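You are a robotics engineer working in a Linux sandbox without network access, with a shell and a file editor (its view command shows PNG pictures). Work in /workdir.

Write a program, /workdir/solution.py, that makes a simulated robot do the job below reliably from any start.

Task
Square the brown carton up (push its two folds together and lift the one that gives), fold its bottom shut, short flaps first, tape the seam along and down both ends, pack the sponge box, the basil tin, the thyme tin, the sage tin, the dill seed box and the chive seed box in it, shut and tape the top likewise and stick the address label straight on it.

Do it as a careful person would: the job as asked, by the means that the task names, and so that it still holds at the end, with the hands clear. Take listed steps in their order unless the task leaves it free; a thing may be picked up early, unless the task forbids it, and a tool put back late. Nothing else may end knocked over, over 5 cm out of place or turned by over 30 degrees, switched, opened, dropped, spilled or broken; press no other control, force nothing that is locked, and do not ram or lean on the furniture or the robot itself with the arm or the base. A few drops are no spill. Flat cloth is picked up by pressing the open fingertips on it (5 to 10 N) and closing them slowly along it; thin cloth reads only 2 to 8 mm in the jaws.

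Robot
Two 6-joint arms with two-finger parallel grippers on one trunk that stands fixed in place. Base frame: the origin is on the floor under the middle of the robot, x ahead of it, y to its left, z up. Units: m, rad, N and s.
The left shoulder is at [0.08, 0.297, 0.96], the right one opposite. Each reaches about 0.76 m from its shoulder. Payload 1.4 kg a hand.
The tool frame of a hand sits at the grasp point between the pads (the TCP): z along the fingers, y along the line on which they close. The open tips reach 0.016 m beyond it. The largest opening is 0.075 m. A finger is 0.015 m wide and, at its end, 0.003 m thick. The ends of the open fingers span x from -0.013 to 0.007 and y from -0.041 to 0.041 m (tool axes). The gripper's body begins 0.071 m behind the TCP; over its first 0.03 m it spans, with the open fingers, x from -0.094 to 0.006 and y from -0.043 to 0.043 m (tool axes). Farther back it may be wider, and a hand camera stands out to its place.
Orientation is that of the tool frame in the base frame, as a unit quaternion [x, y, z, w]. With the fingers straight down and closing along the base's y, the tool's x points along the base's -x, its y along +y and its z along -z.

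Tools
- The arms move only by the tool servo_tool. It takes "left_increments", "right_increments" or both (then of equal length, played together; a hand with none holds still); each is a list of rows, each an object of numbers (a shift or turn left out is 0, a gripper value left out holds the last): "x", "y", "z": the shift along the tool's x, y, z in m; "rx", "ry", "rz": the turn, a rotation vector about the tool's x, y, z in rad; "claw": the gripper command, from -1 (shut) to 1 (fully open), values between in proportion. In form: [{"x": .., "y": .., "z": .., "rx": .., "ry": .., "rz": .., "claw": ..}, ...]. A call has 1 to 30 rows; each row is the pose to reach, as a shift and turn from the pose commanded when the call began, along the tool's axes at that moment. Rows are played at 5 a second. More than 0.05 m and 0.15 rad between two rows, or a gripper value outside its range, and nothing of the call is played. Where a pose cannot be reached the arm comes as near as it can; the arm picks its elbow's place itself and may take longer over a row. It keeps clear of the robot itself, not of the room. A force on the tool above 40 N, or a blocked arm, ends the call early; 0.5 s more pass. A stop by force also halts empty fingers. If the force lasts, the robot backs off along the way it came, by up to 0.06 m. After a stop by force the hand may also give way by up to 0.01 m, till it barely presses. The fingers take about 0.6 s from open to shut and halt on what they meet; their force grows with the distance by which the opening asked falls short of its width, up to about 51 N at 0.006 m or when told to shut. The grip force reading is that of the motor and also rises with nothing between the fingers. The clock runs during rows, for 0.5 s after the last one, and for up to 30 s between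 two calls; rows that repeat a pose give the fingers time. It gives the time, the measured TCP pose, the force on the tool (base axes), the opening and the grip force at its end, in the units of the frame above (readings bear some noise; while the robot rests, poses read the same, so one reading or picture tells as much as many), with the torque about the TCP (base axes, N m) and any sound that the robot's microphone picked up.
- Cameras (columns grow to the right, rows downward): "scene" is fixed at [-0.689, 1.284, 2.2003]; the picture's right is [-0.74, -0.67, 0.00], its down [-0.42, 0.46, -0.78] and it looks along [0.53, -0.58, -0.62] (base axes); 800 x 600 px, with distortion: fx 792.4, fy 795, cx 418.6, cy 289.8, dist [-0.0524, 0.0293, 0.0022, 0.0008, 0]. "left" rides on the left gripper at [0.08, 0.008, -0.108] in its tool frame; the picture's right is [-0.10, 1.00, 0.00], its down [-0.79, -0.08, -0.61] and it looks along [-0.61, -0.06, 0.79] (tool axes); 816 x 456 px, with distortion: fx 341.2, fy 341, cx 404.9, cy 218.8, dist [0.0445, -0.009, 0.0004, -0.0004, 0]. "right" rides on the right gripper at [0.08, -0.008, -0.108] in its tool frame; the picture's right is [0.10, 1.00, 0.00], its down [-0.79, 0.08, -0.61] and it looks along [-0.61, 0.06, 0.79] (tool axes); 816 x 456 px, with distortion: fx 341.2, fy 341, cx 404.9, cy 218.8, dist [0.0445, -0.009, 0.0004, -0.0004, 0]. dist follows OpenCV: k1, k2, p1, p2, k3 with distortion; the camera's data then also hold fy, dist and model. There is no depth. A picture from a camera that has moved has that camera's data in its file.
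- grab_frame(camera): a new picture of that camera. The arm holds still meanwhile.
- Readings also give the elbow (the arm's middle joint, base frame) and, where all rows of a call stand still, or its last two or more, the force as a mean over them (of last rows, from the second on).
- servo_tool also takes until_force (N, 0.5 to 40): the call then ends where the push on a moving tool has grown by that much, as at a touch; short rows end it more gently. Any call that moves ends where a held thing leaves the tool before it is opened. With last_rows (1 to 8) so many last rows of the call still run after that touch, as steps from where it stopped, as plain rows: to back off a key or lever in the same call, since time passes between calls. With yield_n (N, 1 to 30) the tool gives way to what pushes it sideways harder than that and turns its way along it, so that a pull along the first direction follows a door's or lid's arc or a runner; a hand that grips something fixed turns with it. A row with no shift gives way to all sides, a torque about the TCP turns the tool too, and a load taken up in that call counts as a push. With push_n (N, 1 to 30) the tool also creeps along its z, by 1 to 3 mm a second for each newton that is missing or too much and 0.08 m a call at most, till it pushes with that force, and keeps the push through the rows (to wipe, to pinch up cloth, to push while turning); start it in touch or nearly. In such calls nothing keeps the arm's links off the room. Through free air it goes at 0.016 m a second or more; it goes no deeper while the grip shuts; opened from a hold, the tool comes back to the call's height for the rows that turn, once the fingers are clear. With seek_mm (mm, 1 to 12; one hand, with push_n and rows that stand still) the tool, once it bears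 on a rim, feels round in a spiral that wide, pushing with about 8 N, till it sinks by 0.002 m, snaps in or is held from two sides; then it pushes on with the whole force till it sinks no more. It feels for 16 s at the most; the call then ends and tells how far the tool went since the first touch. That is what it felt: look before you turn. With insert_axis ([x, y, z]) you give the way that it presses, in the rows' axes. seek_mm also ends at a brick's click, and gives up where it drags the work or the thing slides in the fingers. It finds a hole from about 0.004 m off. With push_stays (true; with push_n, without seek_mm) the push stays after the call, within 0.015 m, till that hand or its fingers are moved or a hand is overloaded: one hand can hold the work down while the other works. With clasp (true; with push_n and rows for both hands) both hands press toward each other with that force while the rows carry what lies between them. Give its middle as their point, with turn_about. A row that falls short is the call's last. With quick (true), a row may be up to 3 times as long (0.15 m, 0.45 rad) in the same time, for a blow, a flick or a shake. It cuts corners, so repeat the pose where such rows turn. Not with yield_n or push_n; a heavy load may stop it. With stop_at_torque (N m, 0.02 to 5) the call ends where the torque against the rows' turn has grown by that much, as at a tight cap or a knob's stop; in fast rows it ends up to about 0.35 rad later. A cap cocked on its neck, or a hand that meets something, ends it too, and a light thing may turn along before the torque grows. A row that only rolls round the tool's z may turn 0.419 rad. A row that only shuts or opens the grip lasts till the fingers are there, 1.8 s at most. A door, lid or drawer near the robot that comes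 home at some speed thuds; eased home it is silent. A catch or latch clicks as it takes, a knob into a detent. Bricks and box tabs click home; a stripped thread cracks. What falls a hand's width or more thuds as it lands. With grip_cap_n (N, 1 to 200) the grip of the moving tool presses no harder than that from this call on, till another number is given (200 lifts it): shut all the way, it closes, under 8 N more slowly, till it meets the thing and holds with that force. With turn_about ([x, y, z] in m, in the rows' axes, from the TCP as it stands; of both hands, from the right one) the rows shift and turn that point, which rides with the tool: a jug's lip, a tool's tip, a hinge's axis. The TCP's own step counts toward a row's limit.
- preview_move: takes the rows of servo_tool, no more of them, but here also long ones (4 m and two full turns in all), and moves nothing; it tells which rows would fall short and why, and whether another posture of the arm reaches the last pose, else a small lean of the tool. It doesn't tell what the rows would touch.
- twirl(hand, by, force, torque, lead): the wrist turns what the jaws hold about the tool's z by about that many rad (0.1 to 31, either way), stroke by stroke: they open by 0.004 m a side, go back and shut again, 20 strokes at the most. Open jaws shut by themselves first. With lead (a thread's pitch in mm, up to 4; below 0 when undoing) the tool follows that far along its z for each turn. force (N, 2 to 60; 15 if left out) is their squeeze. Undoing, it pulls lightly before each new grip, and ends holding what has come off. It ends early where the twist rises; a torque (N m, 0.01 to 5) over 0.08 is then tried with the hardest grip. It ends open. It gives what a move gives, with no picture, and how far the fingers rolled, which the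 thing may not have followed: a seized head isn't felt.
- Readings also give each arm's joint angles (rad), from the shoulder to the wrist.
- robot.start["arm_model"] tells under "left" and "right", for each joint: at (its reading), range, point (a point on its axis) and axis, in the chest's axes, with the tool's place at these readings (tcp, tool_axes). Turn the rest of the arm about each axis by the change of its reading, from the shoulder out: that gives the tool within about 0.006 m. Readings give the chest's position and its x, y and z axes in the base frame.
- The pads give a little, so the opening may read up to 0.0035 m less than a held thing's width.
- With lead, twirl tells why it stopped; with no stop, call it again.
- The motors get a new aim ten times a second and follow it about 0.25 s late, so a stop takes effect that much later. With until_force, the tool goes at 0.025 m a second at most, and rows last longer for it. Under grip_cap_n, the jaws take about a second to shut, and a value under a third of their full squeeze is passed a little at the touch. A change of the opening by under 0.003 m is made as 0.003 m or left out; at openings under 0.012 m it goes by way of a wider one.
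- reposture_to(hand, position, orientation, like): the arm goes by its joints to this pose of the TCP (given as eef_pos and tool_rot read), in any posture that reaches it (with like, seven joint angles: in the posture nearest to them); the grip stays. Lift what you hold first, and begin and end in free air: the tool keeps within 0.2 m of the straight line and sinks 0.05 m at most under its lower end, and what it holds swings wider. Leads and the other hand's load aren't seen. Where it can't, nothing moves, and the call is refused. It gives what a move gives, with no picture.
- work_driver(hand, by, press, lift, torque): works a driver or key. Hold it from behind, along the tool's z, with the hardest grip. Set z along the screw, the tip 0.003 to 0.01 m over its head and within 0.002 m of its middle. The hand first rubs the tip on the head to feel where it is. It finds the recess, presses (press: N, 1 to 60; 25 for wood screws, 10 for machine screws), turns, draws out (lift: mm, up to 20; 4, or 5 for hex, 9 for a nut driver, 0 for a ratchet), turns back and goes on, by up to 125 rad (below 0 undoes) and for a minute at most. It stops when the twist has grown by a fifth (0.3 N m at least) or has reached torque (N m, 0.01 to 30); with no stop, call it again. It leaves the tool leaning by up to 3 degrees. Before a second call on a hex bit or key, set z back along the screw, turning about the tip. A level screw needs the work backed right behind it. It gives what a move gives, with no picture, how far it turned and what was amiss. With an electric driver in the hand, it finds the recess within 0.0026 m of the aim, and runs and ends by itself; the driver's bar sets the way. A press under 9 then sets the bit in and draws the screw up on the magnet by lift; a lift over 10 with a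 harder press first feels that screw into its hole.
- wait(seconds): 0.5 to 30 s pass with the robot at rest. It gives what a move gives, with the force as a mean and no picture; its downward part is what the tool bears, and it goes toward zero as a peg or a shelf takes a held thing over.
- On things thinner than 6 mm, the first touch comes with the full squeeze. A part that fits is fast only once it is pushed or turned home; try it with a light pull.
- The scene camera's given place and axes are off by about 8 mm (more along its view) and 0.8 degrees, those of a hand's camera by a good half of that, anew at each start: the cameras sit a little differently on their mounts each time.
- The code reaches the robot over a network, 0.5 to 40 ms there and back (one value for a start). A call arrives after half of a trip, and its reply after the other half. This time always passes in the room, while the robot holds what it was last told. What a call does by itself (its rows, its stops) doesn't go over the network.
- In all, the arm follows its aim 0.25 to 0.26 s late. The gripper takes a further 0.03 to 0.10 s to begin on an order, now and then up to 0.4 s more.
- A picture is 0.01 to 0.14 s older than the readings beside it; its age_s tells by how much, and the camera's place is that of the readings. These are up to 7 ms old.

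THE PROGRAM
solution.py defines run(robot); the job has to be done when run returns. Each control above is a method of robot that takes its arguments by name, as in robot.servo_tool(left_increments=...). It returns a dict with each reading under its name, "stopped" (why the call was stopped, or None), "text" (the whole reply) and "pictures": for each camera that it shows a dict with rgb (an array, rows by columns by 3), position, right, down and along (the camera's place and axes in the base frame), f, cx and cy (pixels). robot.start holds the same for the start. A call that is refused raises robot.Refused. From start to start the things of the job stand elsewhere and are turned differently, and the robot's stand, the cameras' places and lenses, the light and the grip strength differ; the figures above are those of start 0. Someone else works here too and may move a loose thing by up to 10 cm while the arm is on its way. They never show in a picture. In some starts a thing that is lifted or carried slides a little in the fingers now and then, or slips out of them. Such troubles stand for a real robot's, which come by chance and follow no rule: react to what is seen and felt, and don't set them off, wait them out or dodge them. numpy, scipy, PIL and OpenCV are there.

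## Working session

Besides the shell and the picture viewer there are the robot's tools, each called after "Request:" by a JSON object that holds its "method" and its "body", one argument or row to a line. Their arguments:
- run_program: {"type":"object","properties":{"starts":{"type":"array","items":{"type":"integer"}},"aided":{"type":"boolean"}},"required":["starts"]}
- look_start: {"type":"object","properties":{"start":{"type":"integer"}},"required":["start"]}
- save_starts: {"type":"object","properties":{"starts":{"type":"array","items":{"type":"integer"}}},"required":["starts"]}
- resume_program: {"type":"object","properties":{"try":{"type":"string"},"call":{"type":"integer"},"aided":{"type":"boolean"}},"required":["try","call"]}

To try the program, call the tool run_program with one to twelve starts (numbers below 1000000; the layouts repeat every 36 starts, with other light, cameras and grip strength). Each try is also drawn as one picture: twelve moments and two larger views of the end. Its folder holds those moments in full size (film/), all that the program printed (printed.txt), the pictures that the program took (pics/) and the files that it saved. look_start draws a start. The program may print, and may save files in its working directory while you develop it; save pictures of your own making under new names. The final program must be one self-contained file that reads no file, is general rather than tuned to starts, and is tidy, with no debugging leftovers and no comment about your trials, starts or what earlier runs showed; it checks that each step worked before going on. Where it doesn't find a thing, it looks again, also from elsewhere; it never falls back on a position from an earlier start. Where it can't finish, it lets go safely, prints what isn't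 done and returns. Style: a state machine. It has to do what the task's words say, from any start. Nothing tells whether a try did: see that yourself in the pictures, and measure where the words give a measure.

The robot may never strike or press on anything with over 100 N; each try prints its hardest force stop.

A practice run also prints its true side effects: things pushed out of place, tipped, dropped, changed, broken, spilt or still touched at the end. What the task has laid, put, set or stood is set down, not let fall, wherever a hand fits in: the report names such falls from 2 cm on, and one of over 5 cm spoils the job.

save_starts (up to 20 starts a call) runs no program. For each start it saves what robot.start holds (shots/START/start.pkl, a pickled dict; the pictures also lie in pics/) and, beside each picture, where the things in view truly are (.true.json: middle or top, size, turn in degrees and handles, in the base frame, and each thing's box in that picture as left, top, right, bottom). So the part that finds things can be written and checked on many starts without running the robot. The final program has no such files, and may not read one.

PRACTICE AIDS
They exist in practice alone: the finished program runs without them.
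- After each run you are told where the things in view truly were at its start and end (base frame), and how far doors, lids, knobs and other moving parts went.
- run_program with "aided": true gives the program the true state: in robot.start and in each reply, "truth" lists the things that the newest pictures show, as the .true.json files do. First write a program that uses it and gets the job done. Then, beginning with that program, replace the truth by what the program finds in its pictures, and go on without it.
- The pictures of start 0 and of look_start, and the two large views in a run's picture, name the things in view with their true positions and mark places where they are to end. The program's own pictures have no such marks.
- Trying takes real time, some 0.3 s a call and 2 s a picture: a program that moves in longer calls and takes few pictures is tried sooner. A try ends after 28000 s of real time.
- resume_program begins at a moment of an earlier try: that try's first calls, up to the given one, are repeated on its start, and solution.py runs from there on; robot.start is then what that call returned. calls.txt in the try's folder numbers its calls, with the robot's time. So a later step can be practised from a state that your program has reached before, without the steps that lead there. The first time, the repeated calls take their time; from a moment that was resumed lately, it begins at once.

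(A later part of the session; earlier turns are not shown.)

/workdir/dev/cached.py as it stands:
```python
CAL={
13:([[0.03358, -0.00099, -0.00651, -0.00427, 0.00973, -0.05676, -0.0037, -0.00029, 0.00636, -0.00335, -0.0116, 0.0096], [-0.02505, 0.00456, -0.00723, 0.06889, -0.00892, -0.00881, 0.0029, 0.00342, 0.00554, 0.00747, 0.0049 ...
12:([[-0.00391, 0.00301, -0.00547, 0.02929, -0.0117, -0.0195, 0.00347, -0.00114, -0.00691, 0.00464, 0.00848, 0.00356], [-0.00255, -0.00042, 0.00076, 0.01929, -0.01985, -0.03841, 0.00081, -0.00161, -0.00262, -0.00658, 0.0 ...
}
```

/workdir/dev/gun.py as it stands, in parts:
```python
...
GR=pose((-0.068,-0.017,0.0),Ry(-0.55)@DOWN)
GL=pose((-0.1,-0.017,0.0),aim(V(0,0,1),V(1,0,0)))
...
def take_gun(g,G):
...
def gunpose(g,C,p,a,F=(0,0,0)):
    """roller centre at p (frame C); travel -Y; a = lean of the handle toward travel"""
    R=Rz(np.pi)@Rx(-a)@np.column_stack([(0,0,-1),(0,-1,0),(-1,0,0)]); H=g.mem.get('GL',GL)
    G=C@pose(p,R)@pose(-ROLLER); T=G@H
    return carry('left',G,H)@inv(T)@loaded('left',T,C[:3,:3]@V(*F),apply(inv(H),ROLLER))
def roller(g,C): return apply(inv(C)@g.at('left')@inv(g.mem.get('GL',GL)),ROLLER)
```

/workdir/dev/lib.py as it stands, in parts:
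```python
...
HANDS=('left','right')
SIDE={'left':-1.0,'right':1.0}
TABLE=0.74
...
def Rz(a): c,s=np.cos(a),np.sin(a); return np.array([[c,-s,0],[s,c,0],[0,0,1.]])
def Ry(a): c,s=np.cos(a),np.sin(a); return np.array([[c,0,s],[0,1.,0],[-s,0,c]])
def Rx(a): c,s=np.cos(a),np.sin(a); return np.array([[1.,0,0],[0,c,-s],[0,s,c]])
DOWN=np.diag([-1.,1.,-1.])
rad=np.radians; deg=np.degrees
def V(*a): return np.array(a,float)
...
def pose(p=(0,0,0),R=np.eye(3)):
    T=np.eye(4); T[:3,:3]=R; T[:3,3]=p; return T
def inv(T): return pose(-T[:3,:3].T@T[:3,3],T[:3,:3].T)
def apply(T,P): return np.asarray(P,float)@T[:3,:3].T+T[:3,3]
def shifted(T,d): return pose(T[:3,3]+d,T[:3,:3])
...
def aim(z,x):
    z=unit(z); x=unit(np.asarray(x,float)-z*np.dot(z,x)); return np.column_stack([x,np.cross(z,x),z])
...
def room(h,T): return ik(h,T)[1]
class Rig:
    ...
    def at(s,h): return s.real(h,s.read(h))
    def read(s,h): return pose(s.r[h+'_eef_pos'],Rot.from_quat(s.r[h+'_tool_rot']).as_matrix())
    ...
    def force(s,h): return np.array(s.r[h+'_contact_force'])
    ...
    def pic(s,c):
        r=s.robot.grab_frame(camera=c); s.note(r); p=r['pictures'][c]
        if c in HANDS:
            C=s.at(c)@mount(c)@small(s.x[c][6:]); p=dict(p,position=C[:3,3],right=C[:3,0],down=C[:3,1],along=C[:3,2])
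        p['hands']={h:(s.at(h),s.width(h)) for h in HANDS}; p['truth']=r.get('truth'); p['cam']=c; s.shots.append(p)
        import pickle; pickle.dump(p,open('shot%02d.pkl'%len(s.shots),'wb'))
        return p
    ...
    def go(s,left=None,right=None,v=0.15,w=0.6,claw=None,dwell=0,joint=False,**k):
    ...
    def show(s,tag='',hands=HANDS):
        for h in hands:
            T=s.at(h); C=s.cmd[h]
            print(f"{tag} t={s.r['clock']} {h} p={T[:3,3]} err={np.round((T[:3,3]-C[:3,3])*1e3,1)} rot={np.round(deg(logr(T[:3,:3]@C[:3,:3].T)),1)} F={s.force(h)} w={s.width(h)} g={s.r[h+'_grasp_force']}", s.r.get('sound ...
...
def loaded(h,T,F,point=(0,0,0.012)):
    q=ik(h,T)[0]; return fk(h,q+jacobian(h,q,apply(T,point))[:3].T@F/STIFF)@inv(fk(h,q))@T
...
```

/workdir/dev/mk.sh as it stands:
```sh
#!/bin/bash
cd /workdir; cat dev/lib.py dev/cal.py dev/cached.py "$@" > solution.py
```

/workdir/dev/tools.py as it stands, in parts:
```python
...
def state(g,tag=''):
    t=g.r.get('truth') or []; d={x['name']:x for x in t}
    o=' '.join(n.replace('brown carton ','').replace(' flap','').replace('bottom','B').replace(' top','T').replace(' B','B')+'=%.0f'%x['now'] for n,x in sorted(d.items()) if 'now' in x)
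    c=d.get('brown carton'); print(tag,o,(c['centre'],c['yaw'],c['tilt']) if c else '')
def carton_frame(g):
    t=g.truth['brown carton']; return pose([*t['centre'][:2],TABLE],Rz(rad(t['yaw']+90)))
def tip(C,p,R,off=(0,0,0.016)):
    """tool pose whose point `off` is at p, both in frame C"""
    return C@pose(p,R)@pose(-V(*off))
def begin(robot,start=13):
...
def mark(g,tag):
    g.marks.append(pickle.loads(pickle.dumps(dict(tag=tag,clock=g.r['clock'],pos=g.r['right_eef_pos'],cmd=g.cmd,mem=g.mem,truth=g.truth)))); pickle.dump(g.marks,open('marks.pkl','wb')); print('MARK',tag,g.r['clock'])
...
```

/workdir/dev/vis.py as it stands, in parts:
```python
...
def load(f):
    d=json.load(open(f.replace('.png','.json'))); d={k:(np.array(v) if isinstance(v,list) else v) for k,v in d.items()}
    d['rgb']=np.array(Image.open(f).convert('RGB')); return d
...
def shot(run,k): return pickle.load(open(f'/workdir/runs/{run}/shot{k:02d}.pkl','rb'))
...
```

View /workdir/start0/pics/000_scene.png

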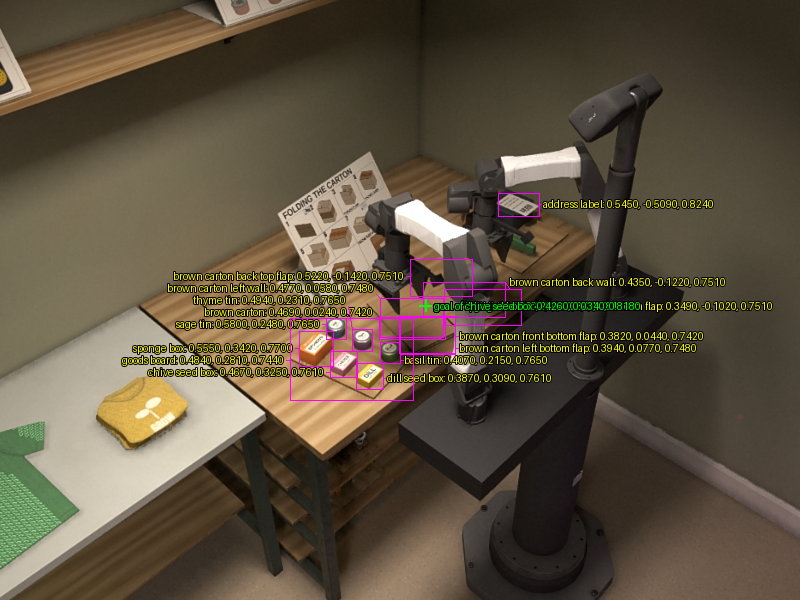

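```bash
cd /workdir; cat runs/026_start13/printed.txt | head -40; cat runs/025_start13/printed.txt | head -30; ls runs/026_start13 runs/026_start13/film; python3 dev/sm.py 026 -c 2 -s 0.7
```

```text
-0.068 0 0.55 0.3794599421254907
grip right centre [ 0.7 -1.1 -0.4] handle [-92.3 -20.   -0.4] tilt 0 0.0 0.0219
lift right centre [-2.5 -2.1 -1.1] handle [-95.4 -21.2  -1.1] tilt 0 0.0 0.0219
wait right centre [-2.5 -2.5 -1.6] handle [-95.6 -21.5  -0.7] tilt 0 0.1 0.0219
shake right centre [-1.6 -2.1 -0.9] handle [-94.7 -21.   -0.4] tilt 1 0.3 0.0219
-0.068 -0.008 0.55 0.3751571668530489
grip right centre [ 1.8 -0.6 -0.4] handle [-91.6 -20.1  -0.7] tilt 0 0.3 0.0219
lift right centre [-0.7 -2.1 -1.5] handle [-94.1 -21.4  -1.5] tilt 0 0.1 0.0219
wait right centre [-1.  -1.9 -1. ] handle [-94.4 -21.3  -0.8] tilt 0 0.2 0.0219
shake right centre [-0.7 -1.  -0.9] handle [-93.  -21.4  -1.1] tilt 0 0.2 0.0219
-0.06 -0.008 0.8 0.1809128195349028
grip right centre [-2.5 -2.2 -2.9] handle [-96.3 -20.5  -2.2] tilt 0 0.4 0.0219
lift right centre [ -8.9  -2.5 -37.5] handle [-98.5 -21.1  -9.2] tilt 17 0.3 0.0219
wait right centre [ -9.1  -2.4 -38. ] handle [-97.8 -21.   -9.6] tilt 17 0.4 0.0219
shake right centre [ -8.4  -0.7 -37.4] handle [-97.2 -20.   -8.9] tilt 18 0.3 0.0219
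-0.08 -0.008 0.2 0.8080099341240929
grip right centre [ 0.2 -1.2 -1.6] handle [-92.4 -20.8  -1.6] tilt 0 0.2 0.0219
lift right centre [ -1.8  -0.4 -32.4] handle [-88.2 -19.8   3.7] tilt 23 0.2 0.0219
wait right centre [ -2.1  -1.2 -31.8] handle [-88.4 -19.6   4.5] tilt 23 0.3 0.0219
shake right centre [ -1.7  -2.3 -31. ] handle [-87.1 -21.4   5.3] tilt 22 0.2 0.0219
  STOP 91.4 None ["right hand out of reach, approached as far as the arm can: row 1 (row 1: the arm can't take that pose from this posture; short by 0.0 m and 0.07 rad)"]
grip right centre [ 1.2 -1.7 -0.3] handle [-91.8 -20.4  -0.5] tilt 0 0.1 0.0219
down left centre [-19.8  -0.1 -22.5] handle [-106.6  -17.    14.8] tilt 112 89.8 0.0219
MARK over 37.6
0 [ -1.7 120.6  22.4] [ 0.3 -0.3  0.2]  ['green tape gun'] [0.397, 0.074, 0.746]
3 [-15.3 122.9   6.8] [0.1 0.6 0. ]  ['green tape gun'] [0.397, 0.074, 0.746]
8 [-33.3 128.4  -5.6] [ 2.5 -2.2 -1.1]  ['green tape gun'] [0.397, 0.074, 0.745]
0.1 [-33.4 104.   -5.4] [-3.3  3.5 -0.2]  ['green tape gun'] [0.397, 0.074, 0.745]
0.07 [-31.9  75.8  -4.5] [-2.4  3.3  0.4]  ['green tape gun'] [0.397, 0.074, 0.745]
0.04 [-28.9  47.8  -3.8] [-2.3  4.  -0.7]  ['green tape gun'] [0.397, 0.074, 0.746]
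MARK rolled 48.1
up [ 2.8  4.5 50.9] [ 0.3  0.3 -0.5]  ['green tape gun'] [0.397, 0.074, 0.746]
MARK up 50.9
runs/026_start13:
calls.txt
film
film.png
pics
printed.txt
solution.py

runs/026_start13/film:
00_0s.png
01_7s.png
02_17s.png
03_29s.png
04_39s.png
05_45s.png
06_52s.png
07_62s.png
08_67s.png
09_84s.png
10_89s.png
11_93s.pngTraceback (most recent call last):
  File "/workdir/dev/sm.py", line 19, in <module>
    w=max(i.width for i in ims); h=max(i.height for i in ims); W=Image.new('RGB',(w*a.c,h*((len(ims)+a.c-1)//a.c)))
ValueError: max() iterable argument is empty
```

View /tmp/m.png

```text
The path /tmp/m.png does not exist. Please provide a valid path.
```

```bash
cd /workdir; cat >> dev/gun.py <<'E'
def true_grasp(g,h):
    t=[x for x in g.r['truth'] if x['name']=='green tape gun']
    if not t: g.pic('scene'); t=[x for x in g.shots[-1]['truth'] if x['name']=='green tape gun']
    t=t[0]; H=GR if h=='right' else GL; G=g.at(h)@inv(H)
    c,k=apply(inv(G),t['centre']),apply(inv(G),t['handles'][0]); a=np.arctan2((k-c)[2],-(k-c)[0])
    print(h,'centre',(c*1e3).round(1),'pivot',round(deg(a),1))
    return inv(pose(c,Ry(a)))@H
E
cat > dev/e7.py <<'E'
def run(robot):
    g=begin(robot); C=pose((0.42,0.0,TABLE),Rz(rad(-15)))
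    g.go(left=pose((0.3,0.35,1.0),DOWN),joint=True)
    take_gun(g,pose((0.407,-0.313,0.778)))
    P=lambda y,z,a=0.2,F=(0,0,0):gunpose(g,C,(0,y,z),a,F)
    R=tip(C,(0.03,-0.10,0.009),Rz(0.75)@Ry(-0.1)@DOWN)
    g.go(right=shifted(R,V(0,-0.05,0.2)),joint=True,claw=-1,v=0.2)
    g.go(left=P(0.12,0.1),joint=True,v=0.2); g.mem['GL']=true_grasp(g,'left'); g.mem['C']=C
    g.go(right=shifted(R,V(0,0,0.02))); g.go(right=loaded('right',R,V(0,0,-8)),v=0.06)
    g.go(left=P(0.12,0.04),v=0.06); true_grasp(g,'left'); mark(g,'over')
    def rep(t):
        print(t,(roller(g,C)*1e3).round(1),g.force('left'),g.r.get('sound',''),[x['name'] for x in g.r['truth'] if 'tape' in x['name']],g.truth['brown carton']['centre'])
    for z,f in ((0.024,0),(0.021,3),(0.021,8)):
        g.go(left=P(0.12,z,F=(0,0,-f)),v=0.03,dwell=2); rep(f)
    g.pic('right'); true_grasp(g,'left')
    for y in (0.1,0.07,0.04):
        g.go(left=P(y,0.021,F=(0,-1,-8)),v=0.04,dwell=2); rep(y)
    mark(g,'rolled'); g.pic('right')
    g.go(left=P(0.02,0.05,F=(0,-1,0)),v=0.04,dwell=2); rep('up'); mark(g,'up'); g.pic('right'); g.pic('scene'); true_grasp(g,'left')
E
dev/mk.sh dev/tools.py dev/gun.py dev/e7.py
```

```text
(no output)
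```

Request:
{"method": "run_program", "body": {
  "starts": [13],
  "aided": true
}}

```text
start 13: the program ran to its end; ended at 51 s after 27 calls; force stops 0; side effects: pa gun is still touched; carton back is still touched; picture: runs/028_start13/film.png
truly, at the start (base frame, m): brown carton middle [0.397, 0.074, 0.742], turned -80.0 degrees; sponge box middle [0.458, 0.271, 0.77], turned 175.0 degrees; brown carton inside top [0.353, 0.067, 0.818], turned -80.0 degrees; basil tin middle [0.385, 0.453, 0.765], turned 164.0 degrees; thyme tin middle [0.373, 0.366, 0.765], turned 172.0 degrees; sage tin middle [0.361, 0.279, 0.765], turned -180.0 degrees; dill seed box middle [0.482, 0.442, 0.761], turned 169.0 degrees; chive seed box middle [0.471, 0.36, 0.761], turned 172.0 degrees; address label middle [0.402, -0.449, 0.824], turned -90.0 degrees; brown carton front bottom flap middle [0.309, 0.059, 0.742], turned to 0.0 degrees (shut 90.0, open 0.0); brown carton left bottom flap middle [0.307, 0.094, 0.748], turned to 0.0 degrees (shut 90.0, open 0.0); brown carton back bottom flap middle [0.334, -0.089, 0.751], turned to 0.0 degrees (shut 90.0, open 0.0); goods board middle [0.423, 0.359, 0.744], turned 172.0 degrees; brown carton left wall middle [0.391, 0.109, 0.748], turned to 2.0 degrees (shut 90.0, open 0.0); brown carton back wall middle [0.422, -0.074, 0.751], turned to 178.0 degrees (shut 90.0, open 0.0); brown carton left top flap middle [0.474, 0.123, 0.748], turned to 0.0 degrees (shut 90.0, open 0.0)
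truly, at the end (base frame, m): brown carton middle [0.397, 0.074, 0.746], turned -80.0 degrees; sponge box middle [0.458, 0.271, 0.77], turned 175.0 degrees; brown carton inside top [0.353, 0.064, 0.822], turned -80.0 degrees; basil tin middle [0.385, 0.453, 0.765], turned 164.0 degrees; thyme tin middle [0.373, 0.366, 0.765], turned 172.0 degrees; sage tin middle [0.361, 0.279, 0.765], turned -180.0 degrees; dill seed box middle [0.482, 0.442, 0.761], turned 169.0 degrees; chive seed box middle [0.471, 0.36, 0.761], turned 172.0 degrees; address label middle [0.402, -0.449, 0.824], turned -90.0 degrees; brown carton back wall middle [0.422, -0.074, 0.749], turned to 178.0 degrees (shut 90.0, open 0.0); brown carton back top flap middle [0.509, -0.059, 0.749], turned to 0.0 degrees (shut 90.0, open 0.0); brown carton back bottom flap middle [0.334, -0.089, 0.749], turned to 0.0 degrees (shut 90.0, open 0.0); green tape gun middle [0.434, 0.033, 0.936], turned 72.0 degrees; brown carton front top flap middle [0.484, 0.089, 0.746], turned to 0.1 degrees (shut 90.0, open 0.0); brown carton front bottom flap middle [0.309, 0.059, 0.746], turned to 0.0 degrees (shut 90.0, open 0.0); brown carton left wall middle [0.391, 0.108, 0.753], turned to 2.0 degrees (shut 90.0, open 0.0)
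truly, parts that move: brown carton front bottom flap turns from 90 (shut) to 0 (open) degrees: 0 at the start, 0 to 0 on the way, 0 at the end; brown carton left bottom flap turns from 90 (shut) to 0 (open) degrees: 0 at the start, 0 to 0 on the way, 0 at the end; brown carton back bottom flap turns from 90 (shut) to 0 (open) degrees: 0 at the start, 0 to 0 on the way, 0 at the end; brown carton left wall turns from 90 (shut) to 0 (open) degrees: 2 at the start, 2 to 2 on the way, 2 at the end; brown carton back wall turns from 90 (shut) to 0 (open) degrees: 178 at the start, 178 to 178 on the way, 178 at the end; brown carton left top flap turns from 90 (shut) to 0 (open) degrees: 0 at the start, 0 to 0 on the way, 0 at the end; brown carton back top flap turns from 90 (shut) to 0 (open) degrees: 0 at the start, 0 to 0 on the way, 0 at the end; brown carton front top flap turns from 90 (shut) to 0 (open) degrees: 0 at the start, 0 to 0.1 on the way, 0.1 at the end
grip right centre [ 0.7 -1.1 -0.4] handle [-92.3 -20.   -0.4] tilt 0 0.0 0.0219
left centre [-20.5   1.    5.2] pivot 0.7
left centre [-20.6   1.1   5.6] pivot 0.8
MARK over 37.5
0 [  4.5 116.6  27.3] [-0.6 -0.3 -0.2]  ['green tape gun'] [0.397, 0.074, 0.746]
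3 [  5.8 117.   25.3] [-0.4  0.6  4. ]  ['green tape gun'] [0.397, 0.074, 0.745]
8 [ -1.3 119.2  18.9] [ 0.  -0.9  7.1]  ['green tape gun'] [0.397, 0.074, 0.742]
left centre [-23.4   1.8   6.7] pivot 0.0
0.1 [ -1.8 102.6  19.9] [-1.1  1.9  7.1]  ['green tape gun'] [0.397, 0.074, 0.742]
0.07 [-1.4 74.6 20.7] [0.4 3.8 6.8]  ['green tape gun'] [0.397, 0.074, 0.742]
0.04 [ 1.2 44.  22.1] [-1.2  3.3  7.5]  ['green tape gun'] [0.397, 0.074, 0.742]
MARK rolled 48.1
up [ 1.4  6.3 50. ] [ 0.7  0.5 -0.9]  ['green tape gun'] [0.397, 0.074, 0.746]
MARK up 50.9
left centre [-18.6   3.8   8.3] pivot 1.1
```

```bash
cd /workdir; python3 dev/sm.py 028 -c 2 -s 0.8; python3 -c "
from PIL import Image
im=Image.open('runs/028_start13/film.png'); print(im.size)"
```

```text
(1280, 1000)
```

View /tmp/m.png

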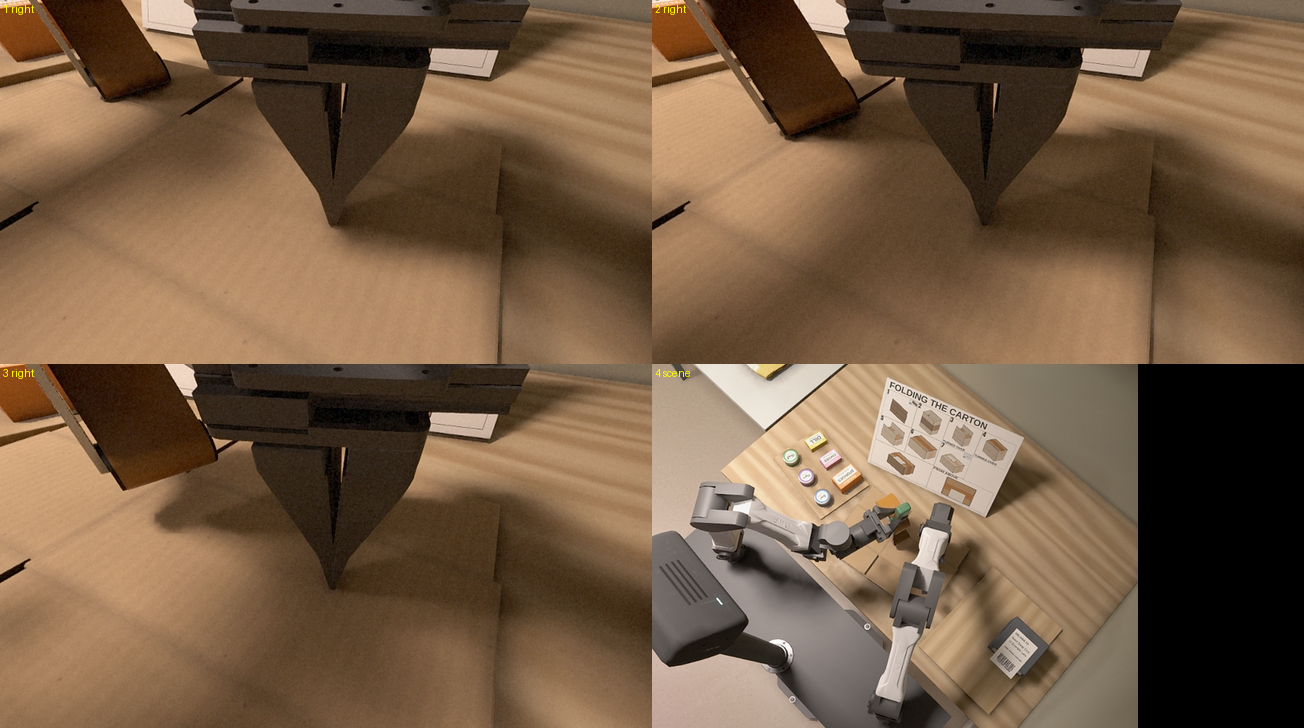

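```bash
cd /workdir; python3 -c "
import sys; sys.path.insert(0,'dev')
from vis import *
p=shot('028_start13',4); a=Image.fromarray(p['rgb']).crop((240,180,440,340)).resize((600,480),Image.BICUBIC)
im=Image.open('runs/028_start13/film.png').convert('RGB'); b=im.crop((0,520,1280,1000))
W=Image.new('RGB',(1880,480)); W.paste(a,(0,0)); W.paste(b,(600,0)); W.save('/tmp/m.png')"
```

```text
(no output)
```

View /tmp/m.png

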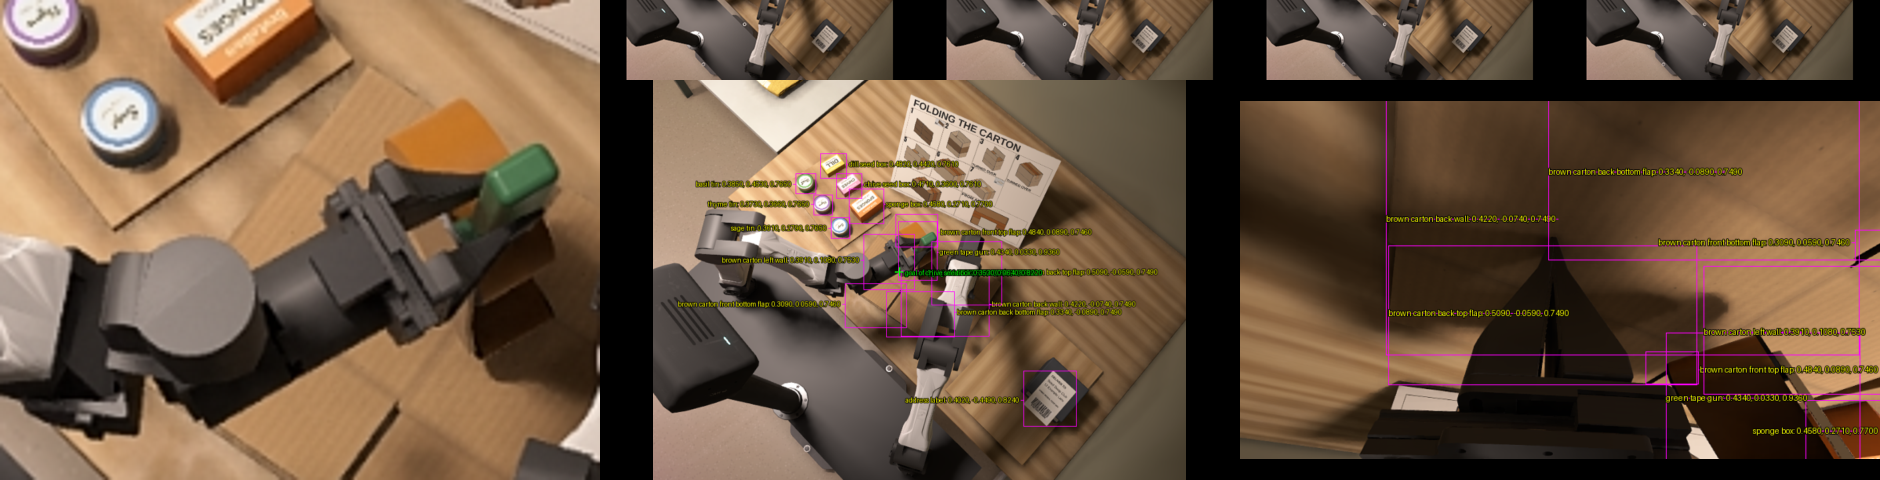

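```bash
cd /workdir; cat runs/028_start13/calls.txt | tail -14; cat > dev/e9.py <<'E'
def run(robot):
    g=begin(robot); C=g.mem['C']
    P=lambda y,z,a=0.2,F=(0,0,0):gunpose(g,C,(0,y,z),a,F)
    def rep(t):
        print(t,(roller(g,C)*1e3).round(1),g.force('left'),g.r.get('sound',''),[x['name'] for x in g.r['truth'] if 'tape' in x['name']],g.truth['brown carton']['centre'])
    for a,f,y0,y1 in ((0.7,8,0.13,0.09),(0.45,16,0.13,0.08),(-0.2,10,0.13,0.06),(0.2,10,0.06,0.13)):
        g.go(left=P(y0,0.04,a),v=0.08); g.go(left=[P(y0,0.021,a),P(y0,0.020,a,(0,0,-f))],v=0.03,dwell=5); rep((a,f))
        g.go(left=P(y1,0.020,a,(0,-1,-f)),v=0.03,dwell=2); rep('rolled')
        g.go(left=P(y1,0.08,a),v=0.05,dwell=2); rep('up'); g.pic('right')
E
dev/mk.sh dev/tools.py dev/gun.py dev/e9.py
```

```text
14 34.4 s servo_tool
15 35.6 s servo_tool
16 37.5 s servo_tool
17 39.1 s servo_tool
18 40.9 s servo_tool
19 42.8 s servo_tool
20 42.8 s grab_frame
21 44.6 s servo_tool
22 46.4 s servo_tool
23 48.1 s servo_tool
24 48.1 s grab_frame
25 50.9 s servo_tool
26 50.9 s grab_frame
27 51.0 s grab_frame
```

Request:
{"method": "resume_program", "body": {
  "try": "028_start13",
  "call": 16,
  "aided": true
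}}

```text
start 13: the program ran to its end; ended at 87 s after 20 calls; force stops 0; side effects: pa gun is still touched; carton back is still touched; picture: runs/029_start13/film.png
truly, at the start (base frame, m): brown carton middle [0.397, 0.074, 0.742], turned -80.0 degrees; sponge box middle [0.458, 0.271, 0.77], turned 175.0 degrees; brown carton inside top [0.353, 0.067, 0.818], turned -80.0 degrees; basil tin middle [0.385, 0.453, 0.765], turned 164.0 degrees; thyme tin middle [0.373, 0.366, 0.765], turned 172.0 degrees; sage tin middle [0.361, 0.279, 0.765], turned -180.0 degrees; dill seed box middle [0.482, 0.442, 0.761], turned 169.0 degrees; chive seed box middle [0.471, 0.36, 0.761], turned 172.0 degrees; address label middle [0.402, -0.449, 0.824], turned -90.0 degrees; brown carton front bottom flap middle [0.309, 0.059, 0.742], turned to 0.0 degrees (shut 90.0, open 0.0); brown carton left bottom flap middle [0.307, 0.094, 0.748], turned to 0.0 degrees (shut 90.0, open 0.0); brown carton back bottom flap middle [0.334, -0.089, 0.751], turned to 0.0 degrees (shut 90.0, open 0.0); goods board middle [0.423, 0.359, 0.744], turned 172.0 degrees; brown carton left wall middle [0.391, 0.109, 0.748], turned to 2.0 degrees (shut 90.0, open 0.0); brown carton back wall middle [0.422, -0.074, 0.751], turned to 178.0 degrees (shut 90.0, open 0.0); brown carton left top flap middle [0.474, 0.123, 0.748], turned to 0.0 degrees (shut 90.0, open 0.0)
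truly, at the end (base frame, m): brown carton middle [0.396, 0.073, 0.746], turned -80.0 degrees; sponge box middle [0.458, 0.271, 0.77], turned 175.0 degrees; brown carton inside top [0.352, 0.063, 0.822], turned -80.0 degrees; basil tin middle [0.385, 0.453, 0.765], turned 164.0 degrees; thyme tin middle [0.373, 0.366, 0.765], turned 172.0 degrees; sage tin middle [0.361, 0.279, 0.765], turned -180.0 degrees; dill seed box middle [0.482, 0.442, 0.761], turned 169.0 degrees; chive seed box middle [0.471, 0.36, 0.761], turned 172.0 degrees; address label middle [0.402, -0.449, 0.824], turned -90.0 degrees; brown carton back wall middle [0.422, -0.074, 0.749], turned to 178.0 degrees (shut 90.0, open 0.0); brown carton back top flap middle [0.51, -0.059, 0.749], turned to 0.0 degrees (shut 90.0, open 0.0); brown carton back bottom flap middle [0.335, -0.09, 0.749], turned to 0.0 degrees (shut 90.0, open 0.0); green tape gun middle [0.472, 0.118, 0.975], turned 45.0 degrees; brown carton front top flap middle [0.483, 0.089, 0.746], turned to 0.0 degrees (shut 90.0, open 0.0); brown carton front bottom flap middle [0.308, 0.058, 0.746], turned to 0.0 degrees (shut 90.0, open 0.0); brown carton left wall middle [0.39, 0.108, 0.753], turned to 2.0 degrees (shut 90.0, open 0.0)
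truly, parts that move: brown carton front bottom flap turns from 90 (shut) to 0 (open) degrees: 0 at the start, 0 to 0 on the way, 0 at the end; brown carton left bottom flap turns from 90 (shut) to 0 (open) degrees: 0 at the start, 0 to 0 on the way, 0 at the end; brown carton back bottom flap turns from 90 (shut) to 0 (open) degrees: 0 at the start, 0 to 0 on the way, 0 at the end; brown carton left wall turns from 90 (shut) to 0 (open) degrees: 2 at the start, 2 to 2 on the way, 2 at the end; brown carton back wall turns from 90 (shut) to 0 (open) degrees: 178 at the start, 178 to 178 on the way, 178 at the end; brown carton left top flap turns from 90 (shut) to 0 (open) degrees: 0 at the start, 0 to 0 on the way, 0 at the end; brown carton back top flap turns from 90 (shut) to 0 (open) degrees: 0 at the start, 0 to 0 on the way, 0 at the end; brown carton front top flap turns from 90 (shut) to 0 (open) degrees: 0 at the start, 0 to 0.1 on the way, 0 at the end
resumed /workdir/runs/028_start13/marks.pkl over
(0.7, 8) [ -1.7 131.9  18.3] [-1.3  0.8  3.9]  ['green tape gun'] [0.397, 0.074, 0.742]
rolled [-16.7 114.9  18.3] [-2.7 13.2  6.1]  ['green tape gun'] [0.397, 0.074, 0.742]
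  STOP 46.8 None ['left hand out of reach, approached as far as the arm can: row 4 (row 4: the arm would meet the other arm; short by 0.004 m and 0.0 rad)']
up [-31.8 114.2  26.1] [-2.1  9.  -4.6]  ['green tape gun'] [0.396, 0.073, 0.744]
(0.45, 16) [19.  97.5 17.7] [-1.6  0.2 11.7]  ['green tape gun'] [0.396, 0.074, 0.742]
rolled [11.6 62.4 19.5] [-0.8  4.1  9. ]  ['green tape gun'] [0.396, 0.074, 0.742]
up [19.7 45.1 93.6] [-0.8  0.9  0.3]  ['green tape gun'] [0.396, 0.073, 0.746]
(-0.2, 10) [20.3 93.3 20.4] [1.1 1.  6.7]  ['green tape gun'] [0.396, 0.073, 0.742]
rolled [11.7 23.7 22.3] [1.1 2.  5.1]  ['green tape gun'] [0.396, 0.073, 0.743]
up [20.8 28.9 93.6] [ 0.1  0.7 -1.6]  ['green tape gun'] [0.396, 0.073, 0.746]
(0.2, 10) [13.3 29.6 24.5] [-2.1  0.8  7.1]  ['green tape gun'] [0.396, 0.073, 0.745]
rolled [23.2 76.2 23.9] [ 0.8 -3.   2.8]  ['green tape gun'] [0.396, 0.073, 0.745]
up [25.5 92.3 89.9] [ 0.9  0.2 -1.4]  ['green tape gun'] [0.396, 0.073, 0.746]
```

```bash
cd /workdir; python3 dev/sm.py 029 -c 2 -s 0.6
```

```text
(no output)
```

View /tmp/m.png

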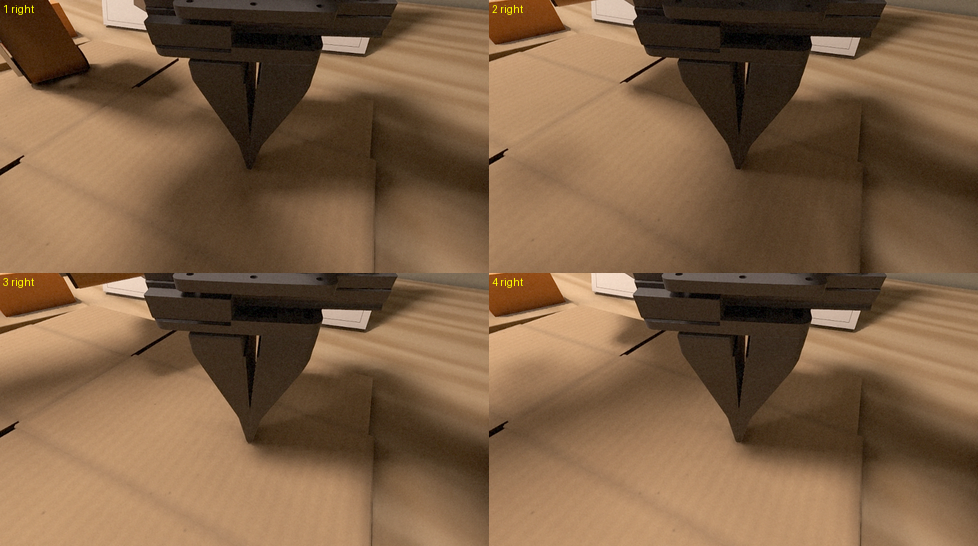

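```bash
cd /workdir
cat > /tmp/scan.py <<'E'
exec(open('/workdir/dev/lib.py').read())
ROLLER=V(0.141,-0.050,0)
def gun(C,p,a):
    R=Rz(np.pi)@Rx(-a)@np.column_stack([(0,0,-1),(0,-1,0),(-1,0,0)])
    return C@pose(p,R)@pose(-ROLLER)
for name,H in (('b.55',pose((-0.068,-0.017,0.0),Ry(-0.55)@DOWN)),('b.2',pose((-0.085,-0.017,0.0),Ry(-0.2)@DOWN)),('rev',pose((-0.1,-0.017,0.0),Ry(-0.0)@Rz(np.pi)@DOWN))):
  for h in ('right','left'):
    print(name,h)
    for psi in range(-180,180,20):
        best=''
        for cx,cy in ((0.42,0.0),(0.42,0.12),(0.42,-0.12)):
            C=pose((cx,cy,TABLE),Rz(rad(psi+90)))
            s=''.join('#' if min(room(h,gun(C,(0,y,z),rad(a))@H) for y in (-0.12,0,0.12) for z in (0.12,0.19))>0.02 else '.' for a in range(-40,101,10))
            best+=' '+s
        if '#' in best: print('%5d'%psi,best)
E
python3 /tmp/scan.py
```

```text
b.55 right
 -180  ............... ...........#... ......####.....
 -160  .......####.... ........###.... ...............
 -140  ............... .........####.. ...............
   60  ###............ #.............. ...............
  140  ............... ............##. ...............
  160  ............... ............#.. ...............
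b.55 left
  -40  ............... ............... #..............
  -20  ###............ ............... ...............
    0  ............... ####........... ...............
   40  ............... ............... .............#.
   60  ............... ............... ............#..
   80  ............... ............... ...........##..
  100  ............... ............... ........###....
  120  .......####.... .....#......... .........####..
b.2 right
 -180  ............... ...........#... .....#####.....
 -160  .......####.... ..........##... ...............
   60  ###............ ............... ...............
   80  ............... ............... .............#.
  120  ............#.. ............... ...............
  140  ...........#... ...........###. ...............
  160  ...........#... ...........##.. ...............
b.2 left
  -20  ###............ ............... ...............
    0  ............... .####.......... ...............
   40  ............#.. ............#.. ...........###.
   60  ...........#... ............... ...........##..
   80  ...........#... ...........#... ...........#...
  100  ............... ............... ..........##...
  120  .......####.... ............... ...............
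rev right
 -180  ....######..... .....#######... ...............
 -160  ............... .......####.... ...............
   60  ............... ............... .######........
   80  ######......... ####........... #########......
  100  ########....... #####.......... #############..
  120  ##############. ########....... ############...
  140  ############... ############### ############...
  160  ..##########... ...##########.. ..########.....
rev left
  -20  ............... ............... ####...........
    0  ######......... ............... #####..........
   20  ########....... ########....... #######........
   40  ##############. ##############. ###############
   60  ############... ############... ...##########..
   80  ..##########... ############... .....#######...
  100  ....######..... .##########.... .......####....
  120  ............... ...######...... ...............
```

```bash
cd /workdir; cat > /tmp/scan.py <<'E'
exec(open('/workdir/dev/lib.py').read())
def clasp(h,C,phi,tau,cam,off=(0,0,0),turn=0):
    s=-SIDE[h]; z=V(np.cos(tau),-s*np.sin(tau),0); x=V(-np.sin(tau),-s*np.cos(tau),0)*cam
    return C@pose(R=Ry(turn))@pose(V(0,s*0.1135,0)+off,Ry(phi)@aim(z,x))@pose((0,0,-0.016))
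for tau in (45,55,65):
 for cam in (1,-1):
  for cx,cy,yaw in ((0.38,0,0),(0.45,0,0),(0.52,0,0),(0.45,-0.08,20),(0.45,0.08,-20)):
    s=''
    for zc in (0.07,0.17):
        C=pose((cx,cy,TABLE+zc),Rz(rad(yaw)))
        s+=' '+''.join('#' if min(room(h,clasp(h,C,rad(p),rad(tau),cam)) for h in HANDS)>0.03 else '.' for p in range(0,151,10))
    print(tau,cam,cx,cy,yaw,s)
E
python3 /tmp/scan.py
```

```text
45 1 0.38 0 0  ...############. ..###########...
45 1 0.45 0 0  ..###########... .###########....
45 1 0.52 0 0  .###########.... ###########.....
45 1 0.45 -0.08 20  ................ ..##............
45 1 0.45 0.08 -20  ................ ..##............
45 -1 0.38 0 0  ....##########.. ..###########...
45 -1 0.45 0 0  ...##########... ..##########....
45 -1 0.52 0 0  ..#########..... .#########......
45 -1 0.45 -0.08 20  ........##...... .##.....#.......
45 -1 0.45 0.08 -20  ........##...... .##.....#.......
55 1 0.38 0 0  ...############. ..############..
55 1 0.45 0 0  ..############.. .############...
55 1 0.52 0 0  .###########.... ###########.....
55 1 0.45 -0.08 20  ................ ..##............
55 1 0.45 0.08 -20  ................ ..##............
55 -1 0.38 0 0  ....##########.. ..###########...
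55 -1 0.45 0 0  ...##########... ..##########....
55 -1 0.52 0 0  ..##########.... .##########.....
55 -1 0.45 -0.08 20  ................ ................
55 -1 0.45 0.08 -20  ................ ................
65 1 0.38 0 0  ...############# .##############.
65 1 0.45 0 0  ..############.. #############...
65 1 0.52 0 0  #############... ############....
65 1 0.45 -0.08 20  ................ ................
65 1 0.45 0.08 -20  ................ ................
65 -1 0.38 0 0  ....###########. ..############..
65 -1 0.45 0 0  ...##########... .############...
65 -1 0.52 0 0  ..##########.... .##########.....
65 -1 0.45 -0.08 20  ................ ................
65 -1 0.45 0.08 -20  ................ ................
```

```bash
cd /workdir; tail -3 runs/016_start13/calls.txt; cat > dev/flip.py <<'E'
def clasp(h,C,phi,turn=0.0,gap=0.0,F=0.0,tau=rad(58),off=(0,0,0)):
    s=-SIDE[h]; z=V(np.cos(tau),-s*np.sin(tau),0); x=V(-np.sin(tau),-s*np.cos(tau),0)
    T=C@pose(R=Ry(turn))@pose(V(0,s*(0.1135+gap),0)+off,Ry(phi)@aim(z,x))@pose((-0.007,0,-0.016))
    return loaded(h,T,C[:3,:3]@V(0,-s*F,0.0),(0.007,0,0.016))
def flip(g,xy,yaw,z0,z1,xy1=None,phi=rad(30),off=(0,0,0)):
    xy1=xy if xy1 is None else xy1
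    at=lambda z,t=0,yw=yaw:pose((*(V(*xy)*(1-t)+V(*xy1)*t),TABLE+z),Rz(yw*(1-t)))
    both=lambda C,**k:{h:clasp(h,C,phi,off=off,**k) for h in HANDS}
    g.go(**both(at(z0+0.14),gap=0.05),joint=True,claw=0.6,v=0.2)
    g.go(**both(at(z0),gap=0.03),v=0.12); g.show('pre')
    g.go(**both(at(z0),F=6),v=0.04,dwell=2); g.show('clasp'); state(g)
    P=[both(at(z,t),turn=t*np.pi/2,F=6) for z,t in ((z0+0.03,0),(0.15,0.2),(0.165,0.4),(0.165,0.6),(0.155,0.8),(z1+0.015,1))]
    g.go(left=[p['left'] for p in P],right=[p['right'] for p in P],v=0.08,w=0.5,dwell=1); g.show('turned'); state(g); g.pic('scene')
    g.go(**both(at(z1-0.002,1),turn=np.pi/2,F=6),v=0.03,dwell=1); g.show('down'); state(g)
    g.go(**both(at(z1,1),turn=np.pi/2,gap=0.03),v=0.05); state(g)
E
cat > dev/e10.py <<'E'
def run(robot):
    g=begin(robot); C=carton_frame(g)
    g.go(right=shifted(g.cmd['right'],V(0,-0.03,0.06)))
    flip(g,C[:2,3],np.arctan2(C[1,0],C[0,0]),0.0785,0.125,(0.42,0.0),off=(0,0,0.01))
    g.go(left=pose((0.36,0.22,1.05),DOWN),right=pose((0.36,-0.22,1.05),DOWN),joint=True); g.pic('scene'); state(g); mark(g,'stood')
E
dev/mk.sh dev/tools.py dev/flip.py dev/e10.py
```

```text
24 41.1 s servo_tool
25 42.6 s servo_tool
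26 42.7 s grab_frame
```

Request:
{"method": "resume_program", "body": {
  "try": "016_start13",
  "call": 26,
  "aided": true
}}

```text
start 13: the program ran to its end; ended at 62 s after 10 calls; force stops 0; side effects: none; picture: runs/030_start13/film.png
truly, at the start (base frame, m): brown carton middle [0.397, 0.074, 0.742], turned -80.0 degrees; sponge box middle [0.458, 0.271, 0.77], turned 175.0 degrees; brown carton inside top [0.353, 0.067, 0.818], turned -80.0 degrees; basil tin middle [0.385, 0.453, 0.765], turned 164.0 degrees; thyme tin middle [0.373, 0.366, 0.765], turned 172.0 degrees; sage tin middle [0.361, 0.279, 0.765], turned -180.0 degrees; dill seed box middle [0.482, 0.442, 0.761], turned 169.0 degrees; chive seed box middle [0.471, 0.36, 0.761], turned 172.0 degrees; address label middle [0.402, -0.449, 0.824], turned -90.0 degrees; brown carton front bottom flap middle [0.309, 0.059, 0.742], turned to 0.0 degrees (shut 90.0, open 0.0); brown carton left bottom flap middle [0.307, 0.094, 0.748], turned to 0.0 degrees (shut 90.0, open 0.0); brown carton back bottom flap middle [0.334, -0.089, 0.751], turned to 0.0 degrees (shut 90.0, open 0.0); goods board middle [0.423, 0.359, 0.744], turned 172.0 degrees; brown carton left wall middle [0.391, 0.109, 0.748], turned to 2.0 degrees (shut 90.0, open 0.0); brown carton back wall middle [0.422, -0.074, 0.751], turned to 178.0 degrees (shut 90.0, open 0.0); brown carton left top flap middle [0.474, 0.123, 0.748], turned to 0.0 degrees (shut 90.0, open 0.0)
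truly, at the end (base frame, m): brown carton middle [0.381, -0.033, 0.742], turned -84.0 degrees; sponge box middle [0.458, 0.272, 0.77], turned 175.0 degrees; basil tin middle [0.385, 0.453, 0.765], turned 164.0 degrees; thyme tin middle [0.373, 0.366, 0.765], turned 172.0 degrees; sage tin middle [0.362, 0.279, 0.765], turned -180.0 degrees; dill seed box middle [0.482, 0.442, 0.761], turned 170.0 degrees; chive seed box middle [0.471, 0.361, 0.761], turned 172.0 degrees; address label middle [0.402, -0.449, 0.824], turned -90.0 degrees; brown carton back wall middle [0.383, -0.062, 0.893], turned to 101.4 degrees (shut 90.0, open 0.0); brown carton right wall middle [0.393, -0.159, 0.817], turned to 78.6 degrees (shut 90.0, open 0.0); brown carton back bottom flap middle [0.295, -0.071, 0.892], turned to 0.0 degrees (shut 90.0, open 0.0); brown carton back top flap middle [0.472, -0.054, 0.891], turned to 1.6 degrees (shut 90.0, open 0.0); brown carton right bottom flap middle [0.309, -0.167, 0.817], turned to -0.0 degrees (shut 90.0, open 0.0); brown carton right top flap middle [0.478, -0.15, 0.817], turned to 0.4 degrees (shut 90.0, open 0.0); brown carton left wall middle [0.371, 0.064, 0.818], turned to 78.6 degrees (shut 90.0, open 0.0); brown carton left top flap middle [0.456, 0.072, 0.818], turned to 0.0 degrees (shut 90.0, open 0.0)
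truly, parts that move: brown carton front bottom flap turns from 90 (shut) to 0 (open) degrees: 0 at the start, 0 to 0.1 on the way, 0.1 at the end; brown carton left bottom flap turns from 90 (shut) to 0 (open) degrees: 0 at the start, 0 to 0 on the way, 0 at the end; brown carton back bottom flap turns from 90 (shut) to 0 (open) degrees: 0 at the start, 0 to 0 on the way, 0 at the end; brown carton left wall turns from 90 (shut) to 0 (open) degrees: 2 at the start, 2 to 135.1 on the way, 78.6 at the end; brown carton back wall turns from 90 (shut) to 0 (open) degrees: 178 at the start, 45 to 178 on the way, 101.4 at the end; brown carton left top flap turns from 90 (shut) to 0 (open) degrees: 0 at the start, 0 to 0 on the way, 0 at the end; brown carton right wall turns from 90 (shut) to 0 (open) degrees: 76.8 at the start, 76.8 to 135.1 on the way, 78.6 at the end; brown carton right bottom flap turns from 90 (shut) to 0 (open) degrees: -0 at the start, -0 to -0 on the way, -0 at the end
esumed /workdir/runs/016_start13/marks.pkl over
  UNREACHABLE right [ 0.4244 -0.3032  1.0166] (array([-0.2453,  0.616 ,  0.984 ,  1.6546,  0.9341, -0.3906]), np.float64(-0.11856267071613402))
  STOP 43.8 None ['right hand out of reach, approached as far as the arm can: row 3 (row 3: joint 4 at its end (1 is at the shoulder); short by 0.012 m and 0.0 rad)']
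pre t=48.6 left p=[0.3829 0.1342 0.8291] err=[-1.5 -0.7 -0.6] rot=[-0.   0.1 -0.2] F=[-0.3  1.7  3.4] w=0.0598 g=0.0 
pre t=48.6 right p=[ 0.4132 -0.1806  0.8657] err=[-16.    2.9  36. ] rot=[ 4.8 -8.   5. ] F=[-8.2 -1.3 28.6] w=0.0575 g=0.0 
  UNREACHABLE left [0.3842 0.1013 0.8331] (array([ 0.1498,  0.8542,  2.6172, -1.5388,  0.7858,  1.7645]), np.float64(-0.0027685989327197458))
clasp t=50.6 left p=[0.387  0.1047 0.833 ] err=[ 2.9  3.4 -0. ] rot=[0.7 0.4 1.1] F=[-2.   6.2 -3. ] w=0.0598 g=0.1 
clasp t=50.6 right p=[ 0.4143 -0.1499  0.8592] err=[-5.1  0.5 26.8] rot=[  0.2 -13.3   2.6] F=[ 4.8 -7.3 18.1] w=0.0584 g=0.1 
 back wall=88 leftB=0 leftT=0 left wall=92 rightB=-0 rightT=-0 right wall=92 ([0.413, -0.028, 0.742], -83.0, 0)
turned t=55.9 left p=[0.4331 0.1272 0.8871] err=[0.4 0.2 0.5] rot=[0.4 0.3 0.2] F=[-4.3 -1.4  1.6] w=0.0598 g=0.0 
turned t=55.9 right p=[ 0.4344 -0.1188  0.9283] err=[ 1.7  8.1 41.7] rot=[10.4 -1.6 -4.3] F=[-1.8  0.6 19.8] w=0.0591 g=0.0 
 backB=0 backT=8 back wall=89 leftB=0 leftT=0 left wall=91 rightT=-0 right wall=91 ([0.399, -0.038, 0.743], -86.0, 2)
down t=57.3 left p=[0.432  0.1276 0.8692] err=[-0.7  0.7 -0.4] rot=[0.2 0.2 0.1] F=[-1.9 -0.1  1.6] w=0.0598 g=0.0 
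down t=57.3 right p=[ 0.4404 -0.1175  0.9253] err=[ 7.6  9.4 55.7] rot=[14.  -2.3 -6.1] F=[ 1.2  0.9 25. ] w=0.0591 g=0.0 
 backB=0 backT=8 back wall=88 leftB=0 leftT=0 left wall=92 rightT=-0 right wall=92 ([0.399, -0.038, 0.746], -86.0, 5)
 backB=0 backT=10 back wall=102 leftB=0 leftT=0 left wall=78 rightT=0 right wall=78 ([0.399, -0.038, 0.746], -86.0, 5)
  UNREACHABLE left [0.36 0.22 1.05] (array([0.2285, 0.3697, 1.1012, 1.6707, 1.5708, 0.2285]), np.float64(-0.13468900021664432))
  UNREACHABLE right [ 0.36 -0.22  1.05] (array([0.2285, 0.3697, 1.1012, 1.6707, 1.5708, 0.2285]), np.float64(-0.13468900021664432))
  STOP 62.0 None ['left hand out of reach, approached as far as the arm can: row 13 (row 13: joint 4 at its end (1 is at the shoulder); short by 0.012 m and 0.105 rad)']
 backB=0 backT=2 back wall=101 leftT=0 left wall=79 rightB=-0 rightT=0 right wall=79 ([0.381, -0.033, 0.742], -84.0, 0)
MARK stood 62.0
```

```bash
cd /workdir; python3 - <<'E'
import json,glob,numpy as np
for s in range(20):
    d={}
    for f in glob.glob(f'shots/{s}/pics/*.true.json'):
        for t in json.load(open(f))['things']: d[t['name']]=t
    o=[]
    for n in ('brown carton','goods board','green tape gun','tape board','address label'):
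        t=d.get(n); o.append('%.3f %.3f %4.0f'%(*t['centre'][:2],t['yaw']) if t else ' '*16)
    print(s,' | '.join(o),[n for n in d if not any(k in n for k in ('carton','tin','box','board','label','gun'))])
E
python3 - <<'E'
from PIL import Image
W=Image.new('RGB',(1600,800))
for i,s in enumerate((1,2,3,5,7,8)):
    W.paste(Image.open(f'/workdir/shots/{s}/pics/000_scene.png').convert('RGB').resize((533,400),Image.LANCZOS),((i%3)*533,(i//3)*400))
W.save('/tmp/m.png')
E
```

```text
0 0.469 0.024 -103 | 0.484 0.281  -79 |                  |                  | 0.545 -0.509  -87 []
1 0.417 0.022 -104 |                  |                  |                  |                  []
2 0.407 0.046  -95 | 0.397 0.348   97 |                  |                  | 0.376 -0.447  -91 []
3 0.525 0.048  -98 |                  |                  |                  | 0.500 -0.455  -86 []
4 0.435 0.112  -74 |                  |                  |                  | 0.489 -0.423  -78 []
5                  |                  |                  |                  | 0.562 -0.358  -85 []
6 0.433 0.125  -88 | 0.487 0.420 -164 |                  |                  | 0.459 -0.379  -87 []
7 0.489 0.098 -106 | 0.422 0.405 -102 |                  |                  | 0.504 -0.415  -91 []
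8 0.419 0.025 -106 | 0.455 0.318  -99 |                  |                  | 0.493 -0.498  -94 []
9 0.512 0.008  -86 |                  |                  |                  | 0.577 -0.497  -97 []
10 0.453 0.047 -114 |                  |                  |                  | 0.512 -0.472  -89 []
11 0.468 0.061  -88 | 0.481 0.361  -93 |                  |                  | 0.506 -0.429  -84 []
12 0.445 0.090  -70 | 0.519 0.369  -88 |                  |                  | 0.416 -0.467 -103 []
13 0.397 0.074  -80 | 0.423 0.359  172 |                  |                  | 0.402 -0.449  -90 []
14 0.479 0.179  -94 |                  |                  |                  | 0.487 -0.371  -83 []
15 0.483 -0.041  -76 |                  |                  |                  | 0.493 -0.530  -90 []
16 0.443 0.110  -71 |                  |                  |                  | 0.505 -0.407 -100 []
17                  | 0.438 0.351  116 |                  |                  | 0.452 -0.448  -84 []
18 0.374 -0.009  -89 |                  |                  |                  | 0.407 -0.489  -81 []
19 0.444 -0.004  -94 | 0.431 0.321   96 |                  |                  | 0.386 -0.524  -99 []
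```

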